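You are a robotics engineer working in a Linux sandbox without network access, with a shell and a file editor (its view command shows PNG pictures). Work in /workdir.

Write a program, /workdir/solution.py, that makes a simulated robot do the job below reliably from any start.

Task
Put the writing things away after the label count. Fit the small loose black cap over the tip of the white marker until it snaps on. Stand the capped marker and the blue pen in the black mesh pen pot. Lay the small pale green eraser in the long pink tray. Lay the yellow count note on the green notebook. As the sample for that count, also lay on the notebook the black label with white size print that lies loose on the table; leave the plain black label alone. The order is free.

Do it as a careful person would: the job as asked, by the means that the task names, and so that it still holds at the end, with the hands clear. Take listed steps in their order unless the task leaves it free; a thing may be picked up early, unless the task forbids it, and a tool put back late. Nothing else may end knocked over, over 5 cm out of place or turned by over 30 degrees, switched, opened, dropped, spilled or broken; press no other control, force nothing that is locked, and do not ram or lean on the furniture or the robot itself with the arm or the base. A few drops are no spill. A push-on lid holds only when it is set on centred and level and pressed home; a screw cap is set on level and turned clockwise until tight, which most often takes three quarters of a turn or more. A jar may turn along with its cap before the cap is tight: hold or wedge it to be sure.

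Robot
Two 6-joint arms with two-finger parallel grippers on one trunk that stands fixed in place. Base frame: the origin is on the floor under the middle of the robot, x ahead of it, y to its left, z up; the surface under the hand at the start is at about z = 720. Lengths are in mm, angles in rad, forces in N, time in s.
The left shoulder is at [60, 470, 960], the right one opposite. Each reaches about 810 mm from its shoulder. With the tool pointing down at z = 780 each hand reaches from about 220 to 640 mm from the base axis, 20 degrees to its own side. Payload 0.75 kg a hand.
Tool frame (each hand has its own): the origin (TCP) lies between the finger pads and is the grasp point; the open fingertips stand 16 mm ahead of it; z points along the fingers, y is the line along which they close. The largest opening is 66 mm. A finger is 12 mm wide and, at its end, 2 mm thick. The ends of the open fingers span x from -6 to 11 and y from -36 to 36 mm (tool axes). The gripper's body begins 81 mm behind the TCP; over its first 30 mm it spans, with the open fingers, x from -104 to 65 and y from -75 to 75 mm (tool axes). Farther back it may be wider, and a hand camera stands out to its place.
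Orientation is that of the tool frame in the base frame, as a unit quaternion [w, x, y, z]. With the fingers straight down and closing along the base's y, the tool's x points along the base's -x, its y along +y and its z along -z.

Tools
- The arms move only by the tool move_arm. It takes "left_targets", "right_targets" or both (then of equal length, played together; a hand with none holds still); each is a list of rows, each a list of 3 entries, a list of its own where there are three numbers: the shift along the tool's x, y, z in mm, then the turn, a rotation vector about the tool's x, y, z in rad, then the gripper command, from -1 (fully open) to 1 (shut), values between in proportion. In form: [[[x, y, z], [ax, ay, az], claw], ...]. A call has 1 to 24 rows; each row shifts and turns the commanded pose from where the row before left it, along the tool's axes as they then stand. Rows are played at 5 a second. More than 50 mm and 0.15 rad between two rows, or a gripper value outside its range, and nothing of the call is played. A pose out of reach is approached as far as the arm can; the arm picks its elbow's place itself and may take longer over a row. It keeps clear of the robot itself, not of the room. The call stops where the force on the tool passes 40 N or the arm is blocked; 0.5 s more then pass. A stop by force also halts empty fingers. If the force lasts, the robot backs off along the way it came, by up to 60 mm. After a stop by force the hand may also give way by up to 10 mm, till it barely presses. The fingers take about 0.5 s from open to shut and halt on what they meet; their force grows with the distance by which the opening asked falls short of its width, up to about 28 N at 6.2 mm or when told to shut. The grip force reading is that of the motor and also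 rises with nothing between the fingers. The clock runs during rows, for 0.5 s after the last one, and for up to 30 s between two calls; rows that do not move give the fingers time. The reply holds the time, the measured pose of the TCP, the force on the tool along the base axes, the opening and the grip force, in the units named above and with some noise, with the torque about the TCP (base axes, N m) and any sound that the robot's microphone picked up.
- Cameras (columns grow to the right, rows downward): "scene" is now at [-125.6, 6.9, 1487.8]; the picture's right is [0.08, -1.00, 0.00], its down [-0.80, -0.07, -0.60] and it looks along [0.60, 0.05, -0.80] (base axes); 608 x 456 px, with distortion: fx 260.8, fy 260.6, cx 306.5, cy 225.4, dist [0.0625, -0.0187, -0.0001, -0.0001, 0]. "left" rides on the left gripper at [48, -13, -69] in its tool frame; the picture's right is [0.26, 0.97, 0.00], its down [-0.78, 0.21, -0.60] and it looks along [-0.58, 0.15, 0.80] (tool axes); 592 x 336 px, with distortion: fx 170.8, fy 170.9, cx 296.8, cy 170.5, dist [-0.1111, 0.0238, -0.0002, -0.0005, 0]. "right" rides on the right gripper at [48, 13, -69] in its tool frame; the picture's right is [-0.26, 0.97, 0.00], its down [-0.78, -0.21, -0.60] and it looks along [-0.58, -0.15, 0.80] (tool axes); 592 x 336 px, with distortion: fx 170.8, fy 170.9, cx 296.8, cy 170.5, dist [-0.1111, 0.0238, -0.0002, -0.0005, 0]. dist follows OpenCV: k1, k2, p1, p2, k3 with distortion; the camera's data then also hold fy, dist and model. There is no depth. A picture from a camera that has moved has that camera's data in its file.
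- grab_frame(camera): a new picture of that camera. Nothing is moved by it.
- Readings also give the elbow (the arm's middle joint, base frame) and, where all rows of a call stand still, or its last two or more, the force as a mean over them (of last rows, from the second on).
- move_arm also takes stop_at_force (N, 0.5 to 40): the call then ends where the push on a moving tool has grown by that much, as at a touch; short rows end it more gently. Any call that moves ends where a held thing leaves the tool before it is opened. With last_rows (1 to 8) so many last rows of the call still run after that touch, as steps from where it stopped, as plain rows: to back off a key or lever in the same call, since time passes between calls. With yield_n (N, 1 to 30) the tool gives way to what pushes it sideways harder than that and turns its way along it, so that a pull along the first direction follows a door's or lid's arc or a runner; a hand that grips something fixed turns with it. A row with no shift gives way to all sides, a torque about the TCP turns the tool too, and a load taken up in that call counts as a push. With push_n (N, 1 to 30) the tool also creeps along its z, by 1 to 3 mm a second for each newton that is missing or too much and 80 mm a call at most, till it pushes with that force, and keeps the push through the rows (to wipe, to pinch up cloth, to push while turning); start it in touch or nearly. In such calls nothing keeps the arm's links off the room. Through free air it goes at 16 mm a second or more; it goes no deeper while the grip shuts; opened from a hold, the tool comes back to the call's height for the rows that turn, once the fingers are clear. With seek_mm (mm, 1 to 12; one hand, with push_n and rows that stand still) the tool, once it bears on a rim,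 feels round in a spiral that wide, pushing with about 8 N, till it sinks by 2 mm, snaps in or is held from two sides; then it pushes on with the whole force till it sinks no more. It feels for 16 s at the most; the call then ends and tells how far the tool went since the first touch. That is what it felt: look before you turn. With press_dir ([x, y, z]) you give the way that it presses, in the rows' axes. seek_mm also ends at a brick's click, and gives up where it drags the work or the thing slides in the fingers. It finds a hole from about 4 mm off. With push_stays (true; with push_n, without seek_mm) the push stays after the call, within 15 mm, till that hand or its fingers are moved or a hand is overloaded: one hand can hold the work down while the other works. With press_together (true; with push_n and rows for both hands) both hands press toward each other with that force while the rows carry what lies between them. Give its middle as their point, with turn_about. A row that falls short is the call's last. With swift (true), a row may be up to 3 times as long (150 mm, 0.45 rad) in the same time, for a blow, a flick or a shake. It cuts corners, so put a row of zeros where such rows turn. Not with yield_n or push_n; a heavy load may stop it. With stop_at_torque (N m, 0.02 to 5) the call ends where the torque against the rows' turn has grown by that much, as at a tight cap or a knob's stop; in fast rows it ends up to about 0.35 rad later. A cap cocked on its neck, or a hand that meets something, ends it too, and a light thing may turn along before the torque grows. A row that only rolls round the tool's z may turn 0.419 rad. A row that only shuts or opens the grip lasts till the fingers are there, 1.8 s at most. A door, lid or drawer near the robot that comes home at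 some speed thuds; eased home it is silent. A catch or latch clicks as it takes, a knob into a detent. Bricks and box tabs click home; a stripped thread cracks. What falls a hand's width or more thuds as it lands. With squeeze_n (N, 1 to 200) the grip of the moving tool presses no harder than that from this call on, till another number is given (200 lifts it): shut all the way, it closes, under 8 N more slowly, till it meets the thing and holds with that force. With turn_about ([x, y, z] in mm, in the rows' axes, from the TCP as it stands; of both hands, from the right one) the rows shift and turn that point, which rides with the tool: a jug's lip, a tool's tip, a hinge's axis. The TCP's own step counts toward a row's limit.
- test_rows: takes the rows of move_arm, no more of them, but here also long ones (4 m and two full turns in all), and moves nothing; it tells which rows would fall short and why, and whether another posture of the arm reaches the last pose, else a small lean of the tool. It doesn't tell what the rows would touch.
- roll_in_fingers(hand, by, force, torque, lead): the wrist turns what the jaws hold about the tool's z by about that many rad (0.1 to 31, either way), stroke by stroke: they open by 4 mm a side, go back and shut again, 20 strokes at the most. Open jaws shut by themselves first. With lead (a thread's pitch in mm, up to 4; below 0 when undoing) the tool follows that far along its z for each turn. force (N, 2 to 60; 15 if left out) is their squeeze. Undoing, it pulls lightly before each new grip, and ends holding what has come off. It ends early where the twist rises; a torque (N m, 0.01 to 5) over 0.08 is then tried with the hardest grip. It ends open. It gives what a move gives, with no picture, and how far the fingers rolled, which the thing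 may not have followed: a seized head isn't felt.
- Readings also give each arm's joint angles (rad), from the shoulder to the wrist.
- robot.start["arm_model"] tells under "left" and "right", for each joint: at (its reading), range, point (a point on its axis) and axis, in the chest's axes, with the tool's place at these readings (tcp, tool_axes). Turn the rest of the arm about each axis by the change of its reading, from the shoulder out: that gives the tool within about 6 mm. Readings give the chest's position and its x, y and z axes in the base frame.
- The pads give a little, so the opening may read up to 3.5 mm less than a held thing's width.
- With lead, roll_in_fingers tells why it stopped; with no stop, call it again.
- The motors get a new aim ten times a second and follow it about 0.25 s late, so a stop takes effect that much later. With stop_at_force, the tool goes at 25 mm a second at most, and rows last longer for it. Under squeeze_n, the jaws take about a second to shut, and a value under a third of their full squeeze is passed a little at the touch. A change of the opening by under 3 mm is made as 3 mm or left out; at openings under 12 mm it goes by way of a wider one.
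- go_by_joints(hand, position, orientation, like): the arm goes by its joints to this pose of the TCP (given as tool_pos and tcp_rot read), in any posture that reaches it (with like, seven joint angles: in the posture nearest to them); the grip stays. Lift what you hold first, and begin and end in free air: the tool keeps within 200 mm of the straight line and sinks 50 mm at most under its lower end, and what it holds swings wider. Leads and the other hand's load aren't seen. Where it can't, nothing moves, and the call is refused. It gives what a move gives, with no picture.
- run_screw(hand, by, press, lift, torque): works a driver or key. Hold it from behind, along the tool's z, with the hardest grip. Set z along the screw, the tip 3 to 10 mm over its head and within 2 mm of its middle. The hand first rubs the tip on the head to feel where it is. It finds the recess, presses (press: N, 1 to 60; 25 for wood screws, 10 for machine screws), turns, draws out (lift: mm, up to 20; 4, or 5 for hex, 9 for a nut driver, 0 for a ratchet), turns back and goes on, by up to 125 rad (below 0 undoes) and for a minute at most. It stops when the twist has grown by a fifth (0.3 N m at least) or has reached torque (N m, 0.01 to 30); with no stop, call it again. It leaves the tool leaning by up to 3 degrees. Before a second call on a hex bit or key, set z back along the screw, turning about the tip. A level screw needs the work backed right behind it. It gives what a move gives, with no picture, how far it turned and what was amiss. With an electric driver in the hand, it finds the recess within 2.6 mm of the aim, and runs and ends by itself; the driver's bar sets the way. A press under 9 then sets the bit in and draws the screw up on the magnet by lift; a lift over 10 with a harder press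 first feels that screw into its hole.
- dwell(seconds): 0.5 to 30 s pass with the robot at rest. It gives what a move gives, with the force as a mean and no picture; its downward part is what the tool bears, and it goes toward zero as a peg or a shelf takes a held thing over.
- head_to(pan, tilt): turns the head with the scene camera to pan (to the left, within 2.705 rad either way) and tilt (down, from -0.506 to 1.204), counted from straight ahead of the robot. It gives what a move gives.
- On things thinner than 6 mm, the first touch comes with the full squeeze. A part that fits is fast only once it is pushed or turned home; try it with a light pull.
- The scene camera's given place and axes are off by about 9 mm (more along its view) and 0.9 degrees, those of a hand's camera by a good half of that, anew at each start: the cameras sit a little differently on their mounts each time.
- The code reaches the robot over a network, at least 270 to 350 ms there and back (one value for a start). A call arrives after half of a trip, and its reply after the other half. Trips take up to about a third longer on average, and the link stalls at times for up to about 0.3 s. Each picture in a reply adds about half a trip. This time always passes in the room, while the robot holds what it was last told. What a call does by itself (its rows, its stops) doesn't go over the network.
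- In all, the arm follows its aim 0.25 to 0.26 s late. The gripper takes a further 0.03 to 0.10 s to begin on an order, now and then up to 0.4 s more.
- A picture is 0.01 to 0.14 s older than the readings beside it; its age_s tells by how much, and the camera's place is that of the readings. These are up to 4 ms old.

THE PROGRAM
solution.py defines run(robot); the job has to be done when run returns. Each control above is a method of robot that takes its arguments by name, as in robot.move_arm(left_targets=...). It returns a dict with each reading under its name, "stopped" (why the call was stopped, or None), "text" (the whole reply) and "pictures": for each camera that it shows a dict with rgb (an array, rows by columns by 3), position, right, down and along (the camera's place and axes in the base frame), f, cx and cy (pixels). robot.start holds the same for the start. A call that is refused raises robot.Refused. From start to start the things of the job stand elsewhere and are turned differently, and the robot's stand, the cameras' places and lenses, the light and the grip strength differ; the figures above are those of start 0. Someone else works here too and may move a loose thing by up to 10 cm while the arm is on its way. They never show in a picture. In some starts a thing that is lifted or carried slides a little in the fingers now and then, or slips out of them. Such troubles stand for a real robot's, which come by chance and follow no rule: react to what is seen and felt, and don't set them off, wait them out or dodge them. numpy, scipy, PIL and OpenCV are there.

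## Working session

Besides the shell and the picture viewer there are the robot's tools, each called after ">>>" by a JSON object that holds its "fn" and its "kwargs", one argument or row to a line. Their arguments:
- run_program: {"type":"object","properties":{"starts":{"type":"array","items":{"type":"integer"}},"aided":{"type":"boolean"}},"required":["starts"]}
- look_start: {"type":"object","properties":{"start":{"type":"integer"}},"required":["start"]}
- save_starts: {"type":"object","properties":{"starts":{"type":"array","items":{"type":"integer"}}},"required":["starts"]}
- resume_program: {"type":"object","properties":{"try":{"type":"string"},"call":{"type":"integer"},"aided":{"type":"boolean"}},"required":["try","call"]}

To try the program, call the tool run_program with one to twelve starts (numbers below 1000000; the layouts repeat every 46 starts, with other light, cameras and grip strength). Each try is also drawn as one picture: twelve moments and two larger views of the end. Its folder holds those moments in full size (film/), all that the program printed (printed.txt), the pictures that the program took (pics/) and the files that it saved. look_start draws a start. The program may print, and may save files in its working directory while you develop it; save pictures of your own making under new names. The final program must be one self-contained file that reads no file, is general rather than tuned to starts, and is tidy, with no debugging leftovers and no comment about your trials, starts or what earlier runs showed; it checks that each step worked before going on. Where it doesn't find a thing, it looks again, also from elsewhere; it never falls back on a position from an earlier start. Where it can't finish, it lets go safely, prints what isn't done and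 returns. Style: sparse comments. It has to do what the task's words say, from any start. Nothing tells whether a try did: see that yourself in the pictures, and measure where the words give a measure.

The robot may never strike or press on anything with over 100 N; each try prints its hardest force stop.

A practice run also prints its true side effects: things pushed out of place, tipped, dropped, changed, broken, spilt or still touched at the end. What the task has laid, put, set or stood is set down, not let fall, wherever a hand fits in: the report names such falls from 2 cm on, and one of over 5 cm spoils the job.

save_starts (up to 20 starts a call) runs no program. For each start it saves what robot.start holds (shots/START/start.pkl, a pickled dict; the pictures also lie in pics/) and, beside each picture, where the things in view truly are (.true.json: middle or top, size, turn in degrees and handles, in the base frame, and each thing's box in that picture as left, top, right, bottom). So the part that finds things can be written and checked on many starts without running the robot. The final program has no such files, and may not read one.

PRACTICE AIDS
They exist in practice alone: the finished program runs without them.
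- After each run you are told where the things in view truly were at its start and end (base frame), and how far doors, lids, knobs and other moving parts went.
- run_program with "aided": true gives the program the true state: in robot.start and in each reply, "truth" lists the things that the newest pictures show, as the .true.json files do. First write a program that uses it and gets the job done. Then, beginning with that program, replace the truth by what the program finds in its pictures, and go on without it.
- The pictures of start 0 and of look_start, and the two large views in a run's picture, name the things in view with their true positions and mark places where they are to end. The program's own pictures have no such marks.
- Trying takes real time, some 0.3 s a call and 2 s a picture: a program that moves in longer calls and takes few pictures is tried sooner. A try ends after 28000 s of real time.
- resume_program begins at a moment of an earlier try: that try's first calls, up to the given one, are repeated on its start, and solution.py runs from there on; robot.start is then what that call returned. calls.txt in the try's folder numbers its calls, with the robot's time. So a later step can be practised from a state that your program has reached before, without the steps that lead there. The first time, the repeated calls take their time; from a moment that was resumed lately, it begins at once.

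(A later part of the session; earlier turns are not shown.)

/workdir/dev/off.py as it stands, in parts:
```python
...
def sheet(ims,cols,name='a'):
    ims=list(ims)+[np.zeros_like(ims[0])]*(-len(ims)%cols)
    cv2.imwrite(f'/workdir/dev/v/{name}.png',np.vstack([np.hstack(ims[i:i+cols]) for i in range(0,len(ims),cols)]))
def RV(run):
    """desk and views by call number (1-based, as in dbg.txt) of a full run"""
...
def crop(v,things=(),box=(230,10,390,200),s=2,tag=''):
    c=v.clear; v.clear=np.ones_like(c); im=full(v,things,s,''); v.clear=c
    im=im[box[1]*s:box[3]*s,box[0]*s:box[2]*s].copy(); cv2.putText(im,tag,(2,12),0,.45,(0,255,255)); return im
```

>>> {"fn": "run_program", "kwargs": {
  "starts": [4,38,26,23,15,36],
  "aided": true
}}

```text
start 4: the program ran to its end; ended at 765 s after 345 calls; force stops 0; side effects: none; picture: runs/021_start4/film.png
truly, at the start (base frame, mm): marker pen middle [364.0, -1.0, 727.0], turned -90.0 degrees; pen pot top [331.0, -185.0, 724.0], turned -98.0 degrees; pen middle [225.0, -52.0, 725.0], turned -180.0 degrees; eraser middle [233.0, -240.0, 723.0], turned 125.0 degrees; pen tray top [415.0, -316.0, 724.0], turned 89.0 degrees; count note middle [400.0, 10.0, 720.0], its own corners [[371.0, 23.0, 721.0], [386.0, -18.0, 720.0], [429.0, -3.0, 721.0], [415.0, 38.0, 721.0]], 100% lying open; notebook middle [261.0, 254.0, 726.0], turned -80.0 degrees; lone size label middle [360.0, -100.0, 721.0], its own corners [[346.0, -98.0, 721.0], [351.0, -111.0, 721.0], [374.0, -102.0, 721.0], [369.0, -89.0, 721.0]], 100% lying open; pen pot middle [331.0, -185.0, 769.0], turned -98.0 degrees; xxxl size label middle [492.0, 132.0, 728.0], its own corners [[498.0, 144.0, 730.0], [486.0, 143.0, 725.0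], [485.0, 120.0, 726.0], [498.0, 120.0, 733.0]], 100% lying open; long pink tray middle [415.0, -316.0, 725.0], turned 89.0 degrees; xxxl size label middle [498.0, 124.0, 729.0], its own corners [[494.0, 137.0, 727.0], [507.0, 135.0, 731.0], [503.0, 111.0, 731.0], [490.0, 113.0, 728.0]], 100% lying open; marker cap middle [239.0, -130.0, 736.0], turned -90.0 degrees; xxxl size label middle [500.0, 164.0, 729.0], its own corners [[509.0, 174.0, 730.0], [495.0, 177.0, 729.0], [491.0, 153.0, 728.0], [504.0, 151.0, 730.0]], 100% lying open; xxxl size label middle [511.0, 157.0, 732.0], its own corners [[498.0, 155.0, 733.0], [507.0, 144.0, 734.0], [525.0, 160.0, 730.0], [515.0, 171.0, 731.0]], 100% lying open; xxxl size label middle [519.0, 107.0, 730.0], its own corners [[530.0, 116.0, 730.0], [532.0, 103.0, 730.0], [509.0, 98.0, 729.0], [506.0, 112.0, 731.0]], 100% lying open
truly, at the end (base frame, mm): marker pen middle [321.0, -193.0, 785.0], turned -8.0 degrees; pen pot top [332.0, -184.0, 724.0], turned -97.0 degrees; pen middle [351.0, -167.0, 793.0], turned -130.0 degrees; eraser middle [412.0, -371.0, 727.0], turned -61.0 degrees; pen tray top [415.0, -316.0, 724.0], turned 89.0 degrees; count note middle [264.0, 254.0, 734.0], its own corners [[235.0, 269.0, 735.0], [248.0, 226.0, 735.0], [292.0, 239.0, 733.0], [279.0, 282.0, 733.0]], 100% lying open; notebook middle [263.0, 249.0, 726.0], turned -80.0 degrees; lone size label middle [315.0, 289.0, 735.0], its own corners [[302.0, 291.0, 734.0], [307.0, 278.0, 734.0], [329.0, 286.0, 734.0], [324.0, 299.0, 734.0]], 100% lying open; marker cap middle [298.0, -197.0, 836.0], turned 87.0 degrees; count slip middle [350.0, -650.0, 720.0], its own corners [[338.0, -642.0, 721.0], [344.0, -663.0, 721.0], [361.0,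 -659.0, 721.0], [356.0, -637.0, 721.0]], 100% lying open; long pink tray middle [415.0, -316.0, 725.0], turned 89.0 degrees; filled mailing bag middle [520.0, -463.0, 765.0]; pen pot middle [332.0, -184.0, 769.0], turned -97.0 degrees; sack of cloth offcuts middle [621.0, -424.0, 770.0], turned -90.0 degrees
label: there is no way to slide the label
eraser: no room or reach for the right hand
Everything is put away.

start 38: the program ran to its end; ended at 743 s after 341 calls; force stops 0; side effects: none; picture: runs/021_start38/film.png
truly, at the start (base frame, mm): marker pen middle [414.0, 49.0, 727.0], turned -90.0 degrees; pen pot top [320.0, -294.0, 724.0], turned 4.0 degrees; pen middle [308.0, 98.0, 725.0], turned 5.0 degrees; eraser middle [238.0, -343.0, 723.0], turned -27.0 degrees; pen tray top [475.0, -235.0, 724.0], turned -90.0 degrees; count note middle [450.0, 60.0, 720.0], its own corners [[421.0, 73.0, 721.0], [436.0, 32.0, 720.0], [479.0, 47.0, 721.0], [465.0, 88.0, 721.0]], 100% lying open; notebook middle [328.0, 332.0, 726.0], turned -160.0 degrees; lone size label middle [410.0, -50.0, 721.0], its own corners [[396.0, -48.0, 721.0], [401.0, -61.0, 721.0], [424.0, -52.0, 721.0], [419.0, -39.0, 721.0]], 100% lying open; pen pot middle [320.0, -294.0, 769.0], turned 4.0 degrees; marker cap middle [289.0, -80.0, 736.0], turned -90.0 degrees; long pink tray middle [475.0, -235.0, 725.0], turned -90.0 degrees; tape tag middle [533.0, -40.0, 721.0], turned -72.0 degrees; stray blank label middle [602.0, -8.0, 721.0], its own corners [[590.0, -15.0, 721.0], [602.0, -22.0, 721.0], [614.0, 0.0, 721.0], [601.0, 6.0, 721.0]], 100% lying open; xxxl size label middle [542.0, 182.0, 728.0], its own corners [[548.0, 194.0, 730.0], [536.0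, 193.0, 725.0], [535.0, 170.0, 726.0], [548.0, 170.0, 733.0]], 100% lying open; xxxl size label middle [548.0, 174.0, 729.0], its own corners [[544.0, 187.0, 727.0], [557.0, 185.0, 731.0], [553.0, 161.0, 731.0], [540.0, 163.0, 728.0]], 100% lying open; filled mailing bag middle [570.0, -413.0, 765.0]
truly, at the end (base frame, mm): marker pen middle [344.0, -296.0, 789.0], turned -74.0 degrees; pen pot top [320.0, -294.0, 724.0], turned 4.0 degrees; pen middle [317.0, -298.0, 782.0], turned 63.0 degrees; eraser middle [476.0, -215.0, 727.0], turned 124.0 degrees; pen tray top [476.0, -235.0, 724.0], turned -90.0 degrees; count note middle [316.0, 256.0, 734.0], its own corners [[287.0, 268.0, 735.0], [302.0, 227.0, 735.0], [345.0, 243.0, 733.0], [330.0, 284.0, 733.0]], 100% lying open; notebook middle [328.0, 328.0, 726.0], turned -160.0 degrees; lone size label middle [324.0, 325.0, 735.0], its own corners [[311.0, 328.0, 734.0], [316.0, 315.0, 734.0], [337.0, 323.0, 734.0], [332.0, 336.0, 734.0]], 100% lying open; marker cap middle [353.0, -297.0, 844.0], turned 6.0 degrees; pen pot middle [320.0, -294.0, 769.0], turned 4.0 degrees; count slip middle [400.0, -600.0, 720.0], its own corners [[388.0, -592.0, 721.0], [394.0, -613.0, 721.0], [411.0, -609.0, 721.0], [406.0, -587.0, 721.0]], 100% lying open; filled mailing bag middle [570.0, -413.0, 765.0]; long pink tray middle [476.0, -235.0, 725.0], turned -90.0 degrees
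eraser: the right arm stopped: out of reach
Everything is put away.

start 26: the program ran to its end; ended at 661 s after 317 calls; force stops 0; side effects: none; picture: runs/021_start26/film.png
truly, at the start (base frame, mm): marker pen middle [414.0, -1.0, 727.0], turned -90.0 degrees; pen pot top [272.0, -273.0, 724.0], turned 115.0 degrees; pen middle [226.0, 5.0, 725.0], turned -72.0 degrees; eraser middle [399.0, -319.0, 723.0], turned 35.0 degrees; pen tray top [475.0, -285.0, 724.0], turned -90.0 degrees; count note middle [450.0, 10.0, 720.0], its own corners [[421.0, 23.0, 721.0], [436.0, -18.0, 720.0], [479.0, -3.0, 721.0], [465.0, 38.0, 721.0]], 100% lying open; notebook middle [344.0, 204.0, 726.0], turned 101.0 degrees; lone size label middle [410.0, -100.0, 721.0], its own corners [[396.0, -98.0, 721.0], [401.0, -111.0, 721.0], [424.0, -102.0, 721.0], [419.0, -89.0, 721.0]], 100% lying open; long pink tray middle [475.0, -285.0, 725.0], turned -90.0 degrees; pen pot middle [272.0, -273.0, 769.0], turned 115.0 degrees; filled mailing bag middle [570.0, -463.0, 765.0]; marker cap middle [289.0, -130.0, 736.0], turned -90.0 degrees; xxxl size label middle [542.0, 132.0, 728.0], its own corners [[548.0, 144.0, 730.0], [536.0, 143.0, 725.0], [535.0, 120.0, 726.0], [548.0, 120.0, 733.0]], 100% lying open; xxxl size label middle [548.0, 124.0, 729.0], its own corners [[544.0, 137.0, 727.0], [557.0, 135.0, 731.0], [553.0, 111.0, 731.0], [540.0, 113.0, 728.0]], 100% lying open; tape tag middle [533.0, -90.0, 721.0], turned -72.0 degrees; xxxl size label middle [550.0, 164.0, 729.0], its own corners [[559.0, 174.0, 730.0], [545.0, 177.0, 729.0], [541.0, 153.0, 728.0], [554.0, 151.0, 730.0]], 100% lying open
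truly, at the end (base frame, mm): marker pen middle [296.0, -271.0, 789.0], turned 165.0 degrees; pen pot top [272.0, -273.0, 724.0], turned 115.0 degrees; pen middle [276.0, -279.0, 782.0], turned 162.0 degrees; eraser middle [474.0, -246.0, 727.0], turned 89.0 degrees; pen tray top [475.0, -285.0, 724.0], turned -90.0 degrees; count note middle [286.0, 176.0, 734.0], its own corners [[257.0, 188.0, 735.0], [273.0, 147.0, 735.0], [316.0, 164.0, 733.0], [299.0, 205.0, 733.0]], 100% lying open; notebook middle [342.0, 203.0, 726.0], turned 101.0 degrees; lone size label middle [348.0, 204.0, 734.0], its own corners [[334.0, 207.0, 734.0], [339.0, 194.0, 734.0], [361.0, 201.0, 734.0], [357.0, 215.0, 734.0]], 100% lying open; marker cap middle [304.0, -272.0, 845.0], turned -76.0 degrees; pen pot middle [272.0, -273.0, 769.0], turned 115.0 degrees; count slip middle [400.0, -650.0, 720.0], its own corners [[388.0, -642.0, 721.0], [394.0, -663.0, 721.0], [411.0, -659.0, 721.0], [406.0, -637.0, 721.0]], 100% lying open; long pink tray middle [475.0, -285.0, 725.0], turned -90.0 degrees; filled mailing bag middle [570.0, -463.0, 765.0]
Everything is put away.

start 23: the program ran to its end; ended at 657 s after 321 calls; force stops 0; side effects: none; picture: runs/021_start23/film.png
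truly, at the start (base frame, mm): marker pen middle [414.0, -1.0, 727.0], turned -90.0 degrees; pen pot top [368.0, -234.0, 724.0], turned 17.0 degrees; pen middle [254.0, 13.0, 725.0], turned 13.0 degrees; eraser middle [269.0, -253.0, 723.0], turned 165.0 degrees; pen tray top [475.0, -285.0, 724.0], turned -90.0 degrees; count note middle [450.0, 10.0, 720.0], its own corners [[421.0, 23.0, 721.0], [436.0, -18.0, 720.0], [479.0, -3.0, 721.0], [465.0, 38.0, 721.0]], 100% lying open; notebook middle [331.0, 239.0, 726.0], turned 163.0 degrees; lone size label middle [410.0, -100.0, 721.0], its own corners [[396.0, -98.0, 721.0], [401.0, -111.0, 721.0], [424.0, -102.0, 721.0], [419.0, -89.0, 721.0]], 100% lying open; xxxl size label middle [542.0, 132.0, 728.0], its own corners [[548.0, 144.0, 730.0], [536.0, 143.0, 725.0], [535.0, 120.0, 726.0], [548.0, 120.0, 733.0]], 100% lying open; xxxl size label middle [569.0, 107.0, 730.0], its own corners [[580.0, 116.0, 730.0], [582.0, 103.0, 730.0], [559.0, 98.0, 729.0], [556.0, 112.0, 731.0]], 100% lying open; xxxl size label middle [561.0, 157.0, 732.0], its own corners [[548.0, 155.0, 733.0], [557.0, 144.0, 734.0], [575.0, 160.0, 730.0], [565.0, 171.0, 731.0]], 100% lying open; xxxl size label middle [567.0, 144.0, 729.0], its own corners [[574.0, 133.0, 728.0], [580.0, 145.0, 728.0], [559.0, 155.0, 730.0], [553.0, 143.0, 731.0]], 100% lying open; xxxl size label middle [581.0, 134.0, 730.0], its own corners [[581.0, 148.0, 729.0], [593.0, 141.0, 728.0], [580.0, 120.0, 731.0], [568.0, 128.0, 732.0]], 100% lying open; pen pot middle [368.0, -234.0, 769.0], turned 17.0 degrees; xxxl size label middle [591.0, 106.0, 730.0], its own corners [[596.0, 119.0, 732.0], [604.0, 108.0, 731.0], [585.0, 94.0, 727.0], [577.0, 105.0,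 729.0]], 100% lying open; xxxl size label middle [555.0, 186.0, 730.0], its own corners [[559.0, 172.0, 731.0], [568.0, 182.0, 733.0], [552.0, 199.0, 728.0], [542.0, 189.0, 728.0]], 100% lying open
truly, at the end (base frame, mm): marker pen middle [378.0, -213.0, 789.0], turned 76.0 degrees; pen pot top [368.0, -234.0, 724.0], turned 17.0 degrees; pen middle [384.0, -252.0, 793.0], turned 108.0 degrees; eraser middle [478.0, -112.0, 727.0], turned -92.0 degrees; pen tray top [475.0, -285.0, 724.0], turned -90.0 degrees; count note middle [359.0, 296.0, 737.0], its own corners [[343.0, 322.0, 736.0], [332.0, 283.0, 736.0], [370.0, 273.0, 749.0], [386.0, 308.0, 739.0]], 94% lying open; notebook middle [331.0, 239.0, 726.0], turned 163.0 degrees; lone size label middle [322.0, 238.0, 735.0], its own corners [[309.0, 240.0, 734.0], [314.0, 227.0, 734.0], [336.0, 235.0, 734.0], [331.0, 248.0, 734.0]], 100% lying open; marker cap middle [382.0, -202.0, 844.0], turned -161.0 degrees; pen pot middle [368.0, -234.0, 769.0], turned 17.0 degrees; count slip middle [400.0, -650.0, 720.0], its own corners [[388.0, -642.0, 721.0], [394.0, -663.0, 721.0], [411.0, -659.0, 721.0], [406.0, -637.0, 721.0]], 100% lying open; filled mailing bag middle [570.0, -463.0, 765.0]; long pink tray middle [475.0, -285.0, 725.0], turned -90.0 degrees
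Everything is put away.

start 15: the program ran to its end; ended at 711 s after 330 calls; force stops 0; side effects: none; picture: runs/021_start15/film.png
truly, at the start (base frame, mm): marker pen middle [414.0, -51.0, 727.0], turned -90.0 degrees; pen pot top [346.0, -344.0, 724.0], turned 91.0 degrees; pen middle [256.0, -6.0, 725.0], turned -157.0 degrees; eraser middle [348.0, -198.0, 723.0], turned 119.0 degrees; pen tray top [476.0, -335.0, 724.0], turned -90.0 degrees; count note middle [450.0, -40.0, 720.0], its own corners [[421.0, -27.0, 721.0], [436.0, -68.0, 720.0], [479.0, -53.0, 721.0], [465.0, -12.0, 721.0]], 100% lying open; notebook middle [299.0, 281.0, 726.0], turned 46.0 degrees; lone size label middle [410.0, -150.0, 721.0], its own corners [[396.0, -148.0, 721.0], [401.0, -161.0, 721.0], [424.0, -152.0, 721.0], [419.0, -139.0, 721.0]], 100% lying open; xxxl size label middle [542.0, 82.0, 728.0], its own corners [[548.0, 94.0, 730.0], [536.0, 94.0, 725.0], [535.0, 70.0, 726.0], [548.0, 70.0, 733.0]], 100% lying open; xxxl size label middle [548.0, 74.0, 729.0], its own corners [[544.0, 87.0, 727.0], [557.0, 85.0, 731.0], [553.0, 61.0, 731.0], [540.0, 63.0, 728.0]], 100% lying open; xxxl size label middle [550.0, 114.0, 729.0], its own corners [[559.0, 124.0, 730.0], [545.0, 127.0, 729.0], [541.0, 103.0, 728.0], [554.0, 101.0, 730.0]], 100% lying open; xxxl size label middle [561.0, 107.0, 732.0], its own corners [[548.0, 105.0, 733.0], [557.0, 94.0, 734.0], [575.0, 110.0, 730.0], [565.0, 121.0, 731.0]], 100% lying open; xxxl size label middle [547.0, 143.0, 727.0], its own corners [[553.0, 156.0, 725.0], [539.0, 154.0, 725.0], [542.0, 130.0, 727.0], [556.0, 132.0, 728.0]], 100% lying open; xxxl size label middle [555.0, 136.0, 730.0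], its own corners [[559.0, 122.0, 731.0], [568.0, 132.0, 733.0], [552.0, 149.0, 728.0], [542.0, 139.0, 728.0]], 100% lying open; xxxl size label middle [566.0, 94.0, 729.0], its own corners [[574.0, 83.0, 728.0], [580.0, 95.0, 728.0], [559.0, 106.0, 730.0], [553.0, 93.0, 731.0]], 100% lying open; xxxl size label middle [571.0, 75.0, 730.0], its own corners [[580.0, 86.0, 729.0], [585.0, 73.0, 729.0], [563.0, 65.0, 732.0], [558.0, 78.0, 731.0]], 100% lying open
truly, at the end (base frame, mm): marker pen middle [370.0, -341.0, 789.0], turned 39.0 degrees; pen pot top [346.0, -344.0, 724.0], turned 91.0 degrees; pen middle [338.0, -368.0, 794.0], turned 87.0 degrees; eraser middle [475.0, -196.0, 727.0], turned 89.0 degrees; pen tray top [475.0, -335.0, 724.0], turned -90.0 degrees; count note middle [280.0, 211.0, 733.0], its own corners [[252.0, 225.0, 734.0], [264.0, 183.0, 734.0], [308.0, 196.0, 733.0], [296.0, 238.0, 733.0]], 100% lying open; notebook middle [290.0, 219.0, 726.0], turned 46.0 degrees; lone size label middle [302.0, 284.0, 735.0], its own corners [[289.0, 287.0, 734.0], [293.0, 274.0, 734.0], [315.0, 282.0, 734.0], [311.0, 295.0, 734.0]], 100% lying open; marker cap middle [381.0, -339.0, 844.0], turned 122.0 degrees; pen pot middle [346.0, -344.0, 769.0], turned 91.0 degrees; long pink tray middle [475.0, -335.0, 725.0], turned -90.0 degrees; count slip middle [400.0, -700.0, 720.0], its own corners [[389.0, -692.0, 721.0], [394.0, -713.0, 721.0], [411.0, -708.0, 721.0], [406.0, -687.0, 721.0]], 100% lying open; filled mailing bag middle [570.0, -513.0, 765.0]
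Everything is put away.

start 36: the program ran to its end; ended at 815 s after 370 calls; force stops 0; side effects: none; picture: runs/021_start36/film.png
truly, at the start (base frame, mm): marker pen middle [414.0, -1.0, 727.0], turned -90.0 degrees; pen pot top [364.0, -231.0, 724.0], turned -125.0 degrees; pen middle [224.0, -23.0, 725.0], turned 142.0 degrees; eraser middle [278.0, -294.0, 723.0], turned 63.0 degrees; pen tray top [475.0, -285.0, 724.0], turned -90.0 degrees; count note middle [450.0, 10.0, 720.0], its own corners [[421.0, 23.0, 721.0], [436.0, -18.0, 720.0], [479.0, -3.0, 721.0], [465.0, 38.0, 721.0]], 100% lying open; notebook middle [350.0, 361.0, 726.0], turned 11.0 degrees; lone size label middle [410.0, -100.0, 721.0], its own corners [[396.0, -98.0, 721.0], [401.0, -111.0, 721.0], [424.0, -102.0, 721.0], [419.0, -89.0, 721.0]], 100% lying open; pen pot middle [364.0, -231.0, 769.0], turned -125.0 degrees; marker cap middle [289.0, -130.0, 736.0], turned -90.0 degrees; long pink tray middle [475.0, -285.0, 725.0], turned -90.0 degrees; tape tag middle [533.0, -90.0, 721.0], turned -72.0 degrees; xxxl size label middle [542.0, 132.0, 728.0], its own corners [[548.0, 144.0, 730.0], [536.0, 143.0, 725.0], [535.0, 120.0, 726.0], [548.0, 120.0, 733.0]], 100% lying open; xxxl size label middle [561.0, 157.0, 732.0], its own corners [[548.0, 155.0, 733.0], [557.0, 144.0, 734.0], [575.0, 160.0, 730.0], [565.0, 171.0, 731.0]], 100% lying open; xxxl size label middle [567.0, 144.0, 729.0], its own corners [[574.0, 133.0, 728.0], [580.0, 145.0, 728.0], [559.0, 155.0, 730.0], [553.0, 143.0, 731.0]], 100% lying open; xxxl size label middle [555.0, 186.0, 730.0], its own corners [[559.0, 172.0, 731.0], [568.0, 182.0, 733.0], [552.0, 199.0, 728.0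], [542.0, 189.0, 728.0]], 100% lying open
truly, at the end (base frame, mm): marker pen middle [389.0, -233.0, 789.0], turned -75.0 degrees; pen pot top [364.0, -231.0, 724.0], turned -125.0 degrees; pen middle [339.0, -229.0, 793.0], turned -15.0 degrees; pen tray top [475.0, -285.0, 724.0], turned -90.0 degrees; count note middle [367.0, 304.0, 733.0], its own corners [[339.0, 318.0, 735.0], [352.0, 276.0, 735.0], [396.0, 290.0, 733.0], [383.0, 332.0, 733.0]], 100% lying open; notebook middle [350.0, 361.0, 726.0], turned 11.0 degrees; lone size label middle [352.0, 361.0, 735.0], its own corners [[339.0, 364.0, 734.0], [344.0, 351.0, 734.0], [366.0, 358.0, 734.0], [361.0, 371.0, 734.0]], 100% lying open; marker cap middle [398.0, -235.0, 844.0], turned 12.0 degrees; pen pot middle [364.0, -231.0, 769.0], turned -125.0 degrees; count slip middle [400.0, -650.0, 720.0], its own corners [[388.0, -642.0, 721.0], [394.0, -663.0, 721.0], [411.0, -659.0, 721.0], [406.0, -637.0, 721.0]], 100% lying open; filled mailing bag middle [570.0, -463.0, 765.0]; long pink tray middle [475.0, -285.0, 725.0], turned -90.0 degrees
pen: the pen isn't where it was
Everything is put away.
```

```bash
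cd /workdir; grep -n -A28 'job note' runs/021_start23/dbg.txt | cut -c1-200
```

```text
113:[225|0] job note
114-[225|0] pick left note
115-[225|0]  !! pick Blocked no room or reach for the left hand
116-[225|0] slide
117-[229|0]  refind 7.04 note [449.6  15.2 720.3] yaw 18 up 0 m 0.95 true [451.0, 17.0, 721.0]
118-[232|0]  refind 0.9 note [450.4  15.6 720.3] yaw 18 up 0 m 0.95 true [451.0, 17.0, 721.0]
119-[239|485]  lowered left p [451.2  14.1 722.1] lean 10 w 18.0 g 0.0 F [-8.2  7.8  3.7] miss [ 0.4 -0.3 -1.3]
120-[246|0]  refind 4.55 note [403.1  61.3 720.3] yaw 17 up 0 m 0.95 true [403.0, 62.0, 721.0]
121-[246|0] pick left note
122-[248|0]  refind 0.44 note [403.   61.7 720.3] yaw 17 up 0 m 0.94 true [403.0, 62.0, 721.0]
123-[254|507]  lowered left p [403.   60.8 721. ] lean 0 w 52.1 g 0.0 F [-10.2  12.2   5.9] miss [-0.  -0.9 -1. ]
124-[255|508]  roll 0.2 [-0.1 -0.3 -3. ]
125-[256|511]  STOP left stopped in row 6 (left hand): the held thing left the tool; the commanded pose is now the measured one
126-[259|0]  behind 0.86
127-[259|0]  missed note
128-[261|0]  refind 13.2 note [401.3  58.3 720.3] yaw 14 up 0 m 0.97 true [401.0, 60.0, 722.0]
129-[264|0]  refind 1.19 note [400.6  59.2 720.3] yaw 14 up 0 m 0.95 true [401.0, 60.0, 722.0]
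130-[269|536]  lowered left p [400.   59.3 721.3] lean 0 w 52.1 g 0.0 F [-14.7  15.7   5.4] miss [-0.6  0.  -0.7]
131-[270|537]  roll 0.47 [-1.4  0.9 -3. ]
132-[271|539]  roll -0.11 [-1.3  0.2 -3. ]
133-[272|541]  STOP left stopped in row 5 (left hand): the held thing left the tool; the commanded pose is now the measured one
134-[275|0]  behind None
135-[275|0] picked left p [400.4  59.4 762.1] lean 0 w 37.6 g 0.2 F [-0.4  1.5 -8.6]
136-[275|0] set_down left note
137-[277|0]  holding left True 37.6
138-[277|0]  refind 4.29 notebook [327.4 241.8 726.5] yaw 163 up 0 m 0.75 true [331.0, 239.0, 726.0]
139-[283|559] set left p [363.2 297.6 788.5] lean 0 w 52.8 g 0.1 F [ -3.    0.9 -10.6]
140-[283|559] confirm note
141-[284|0] confirmed note [364.  297.5 733.3] yaw 162 up 0 m 0.64 true [359.0, 296.0, 737.0]
```

View /workdir/runs/021_start23/film.png

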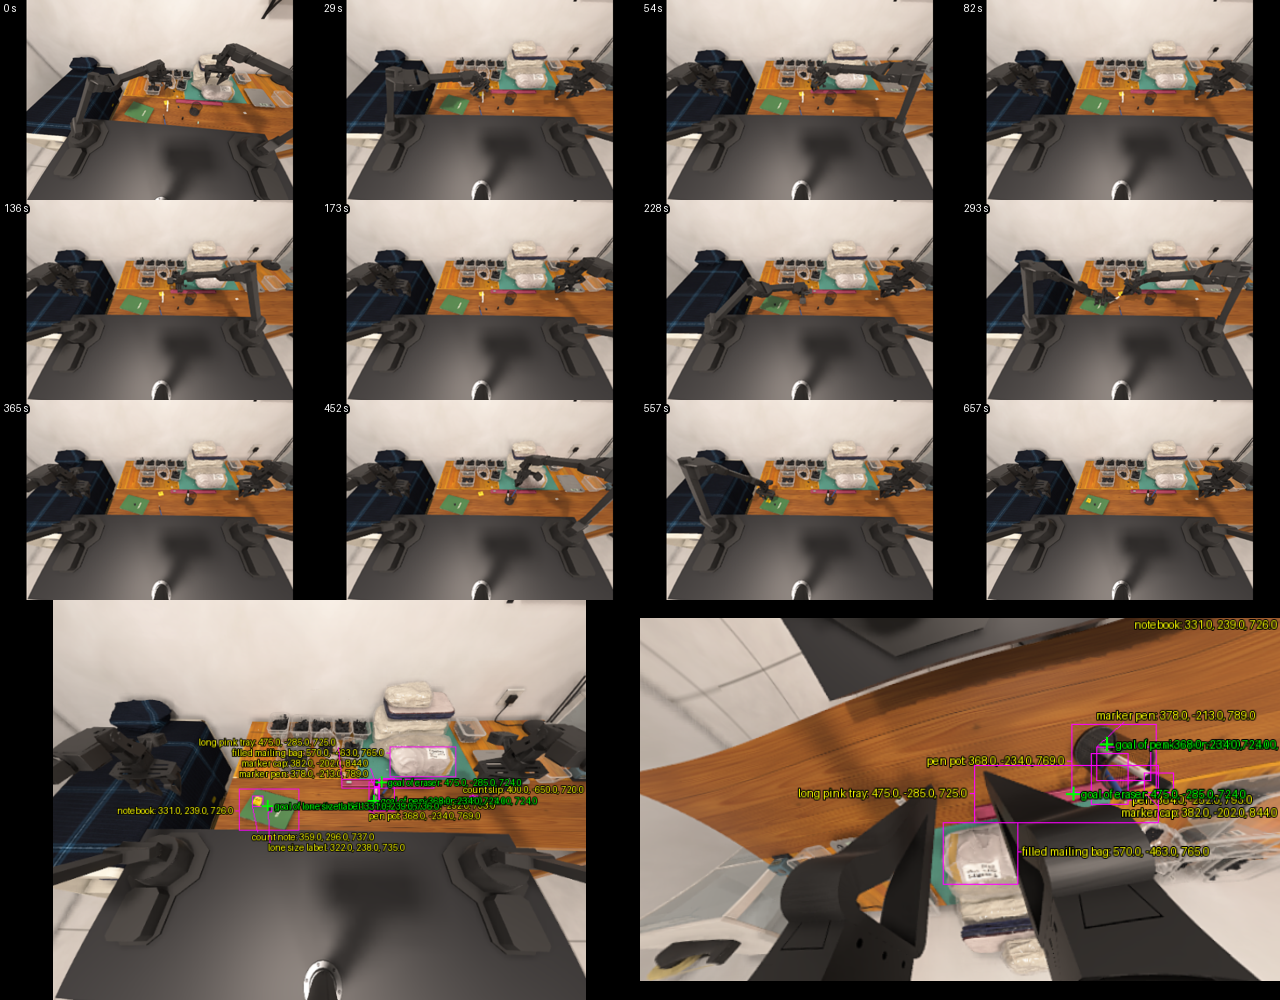

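```bash
cd /workdir/dev; cat > /tmp/l.py <<'EOF'
import sys; sys.path.insert(0,'/workdir/dev')
from off import *
d,V=RV('021_start23')
ims=[]
for k in (229,232,246,248,259,261,264,275,277,284):
    t=V[k].T['count note']; print(k,t['own_corners'],t['lies_open'],t['top_z'])
    ims.append(crop(V[k],(),(200,40,400,220),2,str(k)))
sheet(ims,4)
EOF
python3 /tmp/l.py; cd ..; for s in 4 38 26 23 15 36; do grep -h -E 'missed|behind|STOP|!!' runs/021_start$s/dbg.txt | cut -c1-150; echo; done
```

```text
229 [[423.0, 30.0, 722.0], [436.0, -11.0, 722.0], [480.0, 3.0, 720.0], [466.0, 45.0, 720.0]] 1.0 722.0
232 [[423.0, 30.0, 722.0], [436.0, -11.0, 722.0], [480.0, 3.0, 720.0], [466.0, 45.0, 720.0]] 1.0 722.0
246 [[375.0, 76.0, 722.0], [388.0, 34.0, 722.0], [432.0, 48.0, 720.0], [419.0, 90.0, 720.0]] 1.0 722.0
248 [[375.0, 76.0, 722.0], [388.0, 34.0, 722.0], [432.0, 48.0, 720.0], [419.0, 90.0, 720.0]] 1.0 722.0
259 [[379.0, 75.0, 766.0], [393.0, 34.0, 770.0], [428.0, 46.0, 769.0], [415.0, 88.0, 766.0]] 0.92 783.0
261 [[374.0, 75.0, 720.0], [385.0, 33.0, 720.0], [429.0, 44.0, 720.0], [418.0, 87.0, 720.0]] 1.0 724.0
264 [[374.0, 75.0, 720.0], [385.0, 33.0, 720.0], [429.0, 44.0, 720.0], [418.0, 87.0, 720.0]] 1.0 724.0
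275 [[375.0, 72.0, 767.0], [385.0, 36.0, 769.0], [422.0, 46.0, 782.0], [419.0, 83.0, 771.0]] 0.89 782.0
277 [[353.0, 314.0, 778.0], [343.0, 277.0, 781.0], [379.0, 268.0, 794.0], [396.0, 300.0, 780.0]] 0.85 794.0
284 [[343.0, 322.0, 736.0], [332.0, 283.0, 736.0], [370.0, 273.0, 749.0], [386.0, 308.0, 739.0]] 0.94 749.0
[60|0]  !! pick Blocked no room or reach for the left hand
[70|0]  !! pick Blocked no room or reach for the left hand
[70|0]  !! slide Blocked there is no way to slide the label
[141|0]  !! pick Blocked no room or reach for the left hand
[223|480]  STOP left stopped in row 5 (left hand): the held thing left the tool; the commanded pose is now the measured one
[226|0]  behind None
[234|0]  !! pick Blocked no room or reach for the left hand
[260|553]  STOP left stopped in row 5 (left hand): the held thing left the tool; the commanded pose is now the measured one
[263|0]  behind None
[308|659]  !! pick Blocked no room or reach for the right hand
[308|659]  !! pick Blocked no room or reach for the left hand
[308|659]  !! pick Blocked no room or reach for the right hand
[308|659]  !! pick Blocked no room or reach for the right hand

[41|121]   STOP right out of reach
[41|121]  !! pick Trouble the right arm stopped: out of reach
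[100|0]  !! pick Blocked no room or reach for the left hand
[126|322]  STOP left stopped in row 6 (left hand): the held thing left the tool; the commanded pose is now the measured one
[129|0]  behind None
[292|624]  STOP left stopped in row 1 (left hand): the held thing left the tool; the commanded pose is now the measured one
[294|0]  behind None

[53|0]  !! pick Blocked no room or reach for the left hand
[81|192]  STOP left stopped in row 5 (left hand): the held thing left the tool; the commanded pose is now the measured one
[84|0]  behind None
[169|0]  !! pick Blocked no room or reach for the left hand
[241|0]  !! pick Blocked no room or reach for the left hand
[269|544]  STOP left stopped in row 3 (left hand): the held thing left the tool; the commanded pose is now the measured one
[271|0]  behind None

[61|0]  !! pick Blocked no room or reach for the left hand
[81|192]  STOP left stopped in row 5 (left hand): the held thing left the tool; the commanded pose is now the measured one
[84|0]  behind None
[225|0]  !! pick Blocked no room or reach for the left hand
[256|511]  STOP left stopped in row 6 (left hand): the held thing left the tool; the commanded pose is now the measured one
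[259|0]  behind 0.86
[259|0]  missed note
[272|541]  STOP left stopped in row 5 (left hand): the held thing left the tool; the commanded pose is now the measured one
[275|0]  behind None

[59|0]  !! pick Blocked no room or reach for the left hand
[82|198]  STOP left stopped in row 2 (left hand): the held thing left the tool; the commanded pose is now the measured one
[84|0]  behind None
[178|0]  !! pick Blocked no room or reach for the left hand
[248|0]  !! pick Blocked no room or reach for the left hand
[278|582]  STOP left stopped in row 5 (left hand): the held thing left the tool; the commanded pose is now the measured one
[281|0]  behind None

[57|0]  !! pick Blocked no room or reach for the left hand
[82|203]  STOP left stopped in row 6 (left hand): the held thing left the tool; the commanded pose is now the measured one
[85|0]  behind None
[168|0]  !! pick Blocked no room or reach for the left hand
[190|0]  !! pick Trouble the pen isn't where it was
[290|0]  !! pick Blocked no room or reach for the left hand
[321|696]  STOP left stopped in row 3 (left hand): the held thing left the tool; the commanded pose is now the measured one
[323|0]  behind None
```

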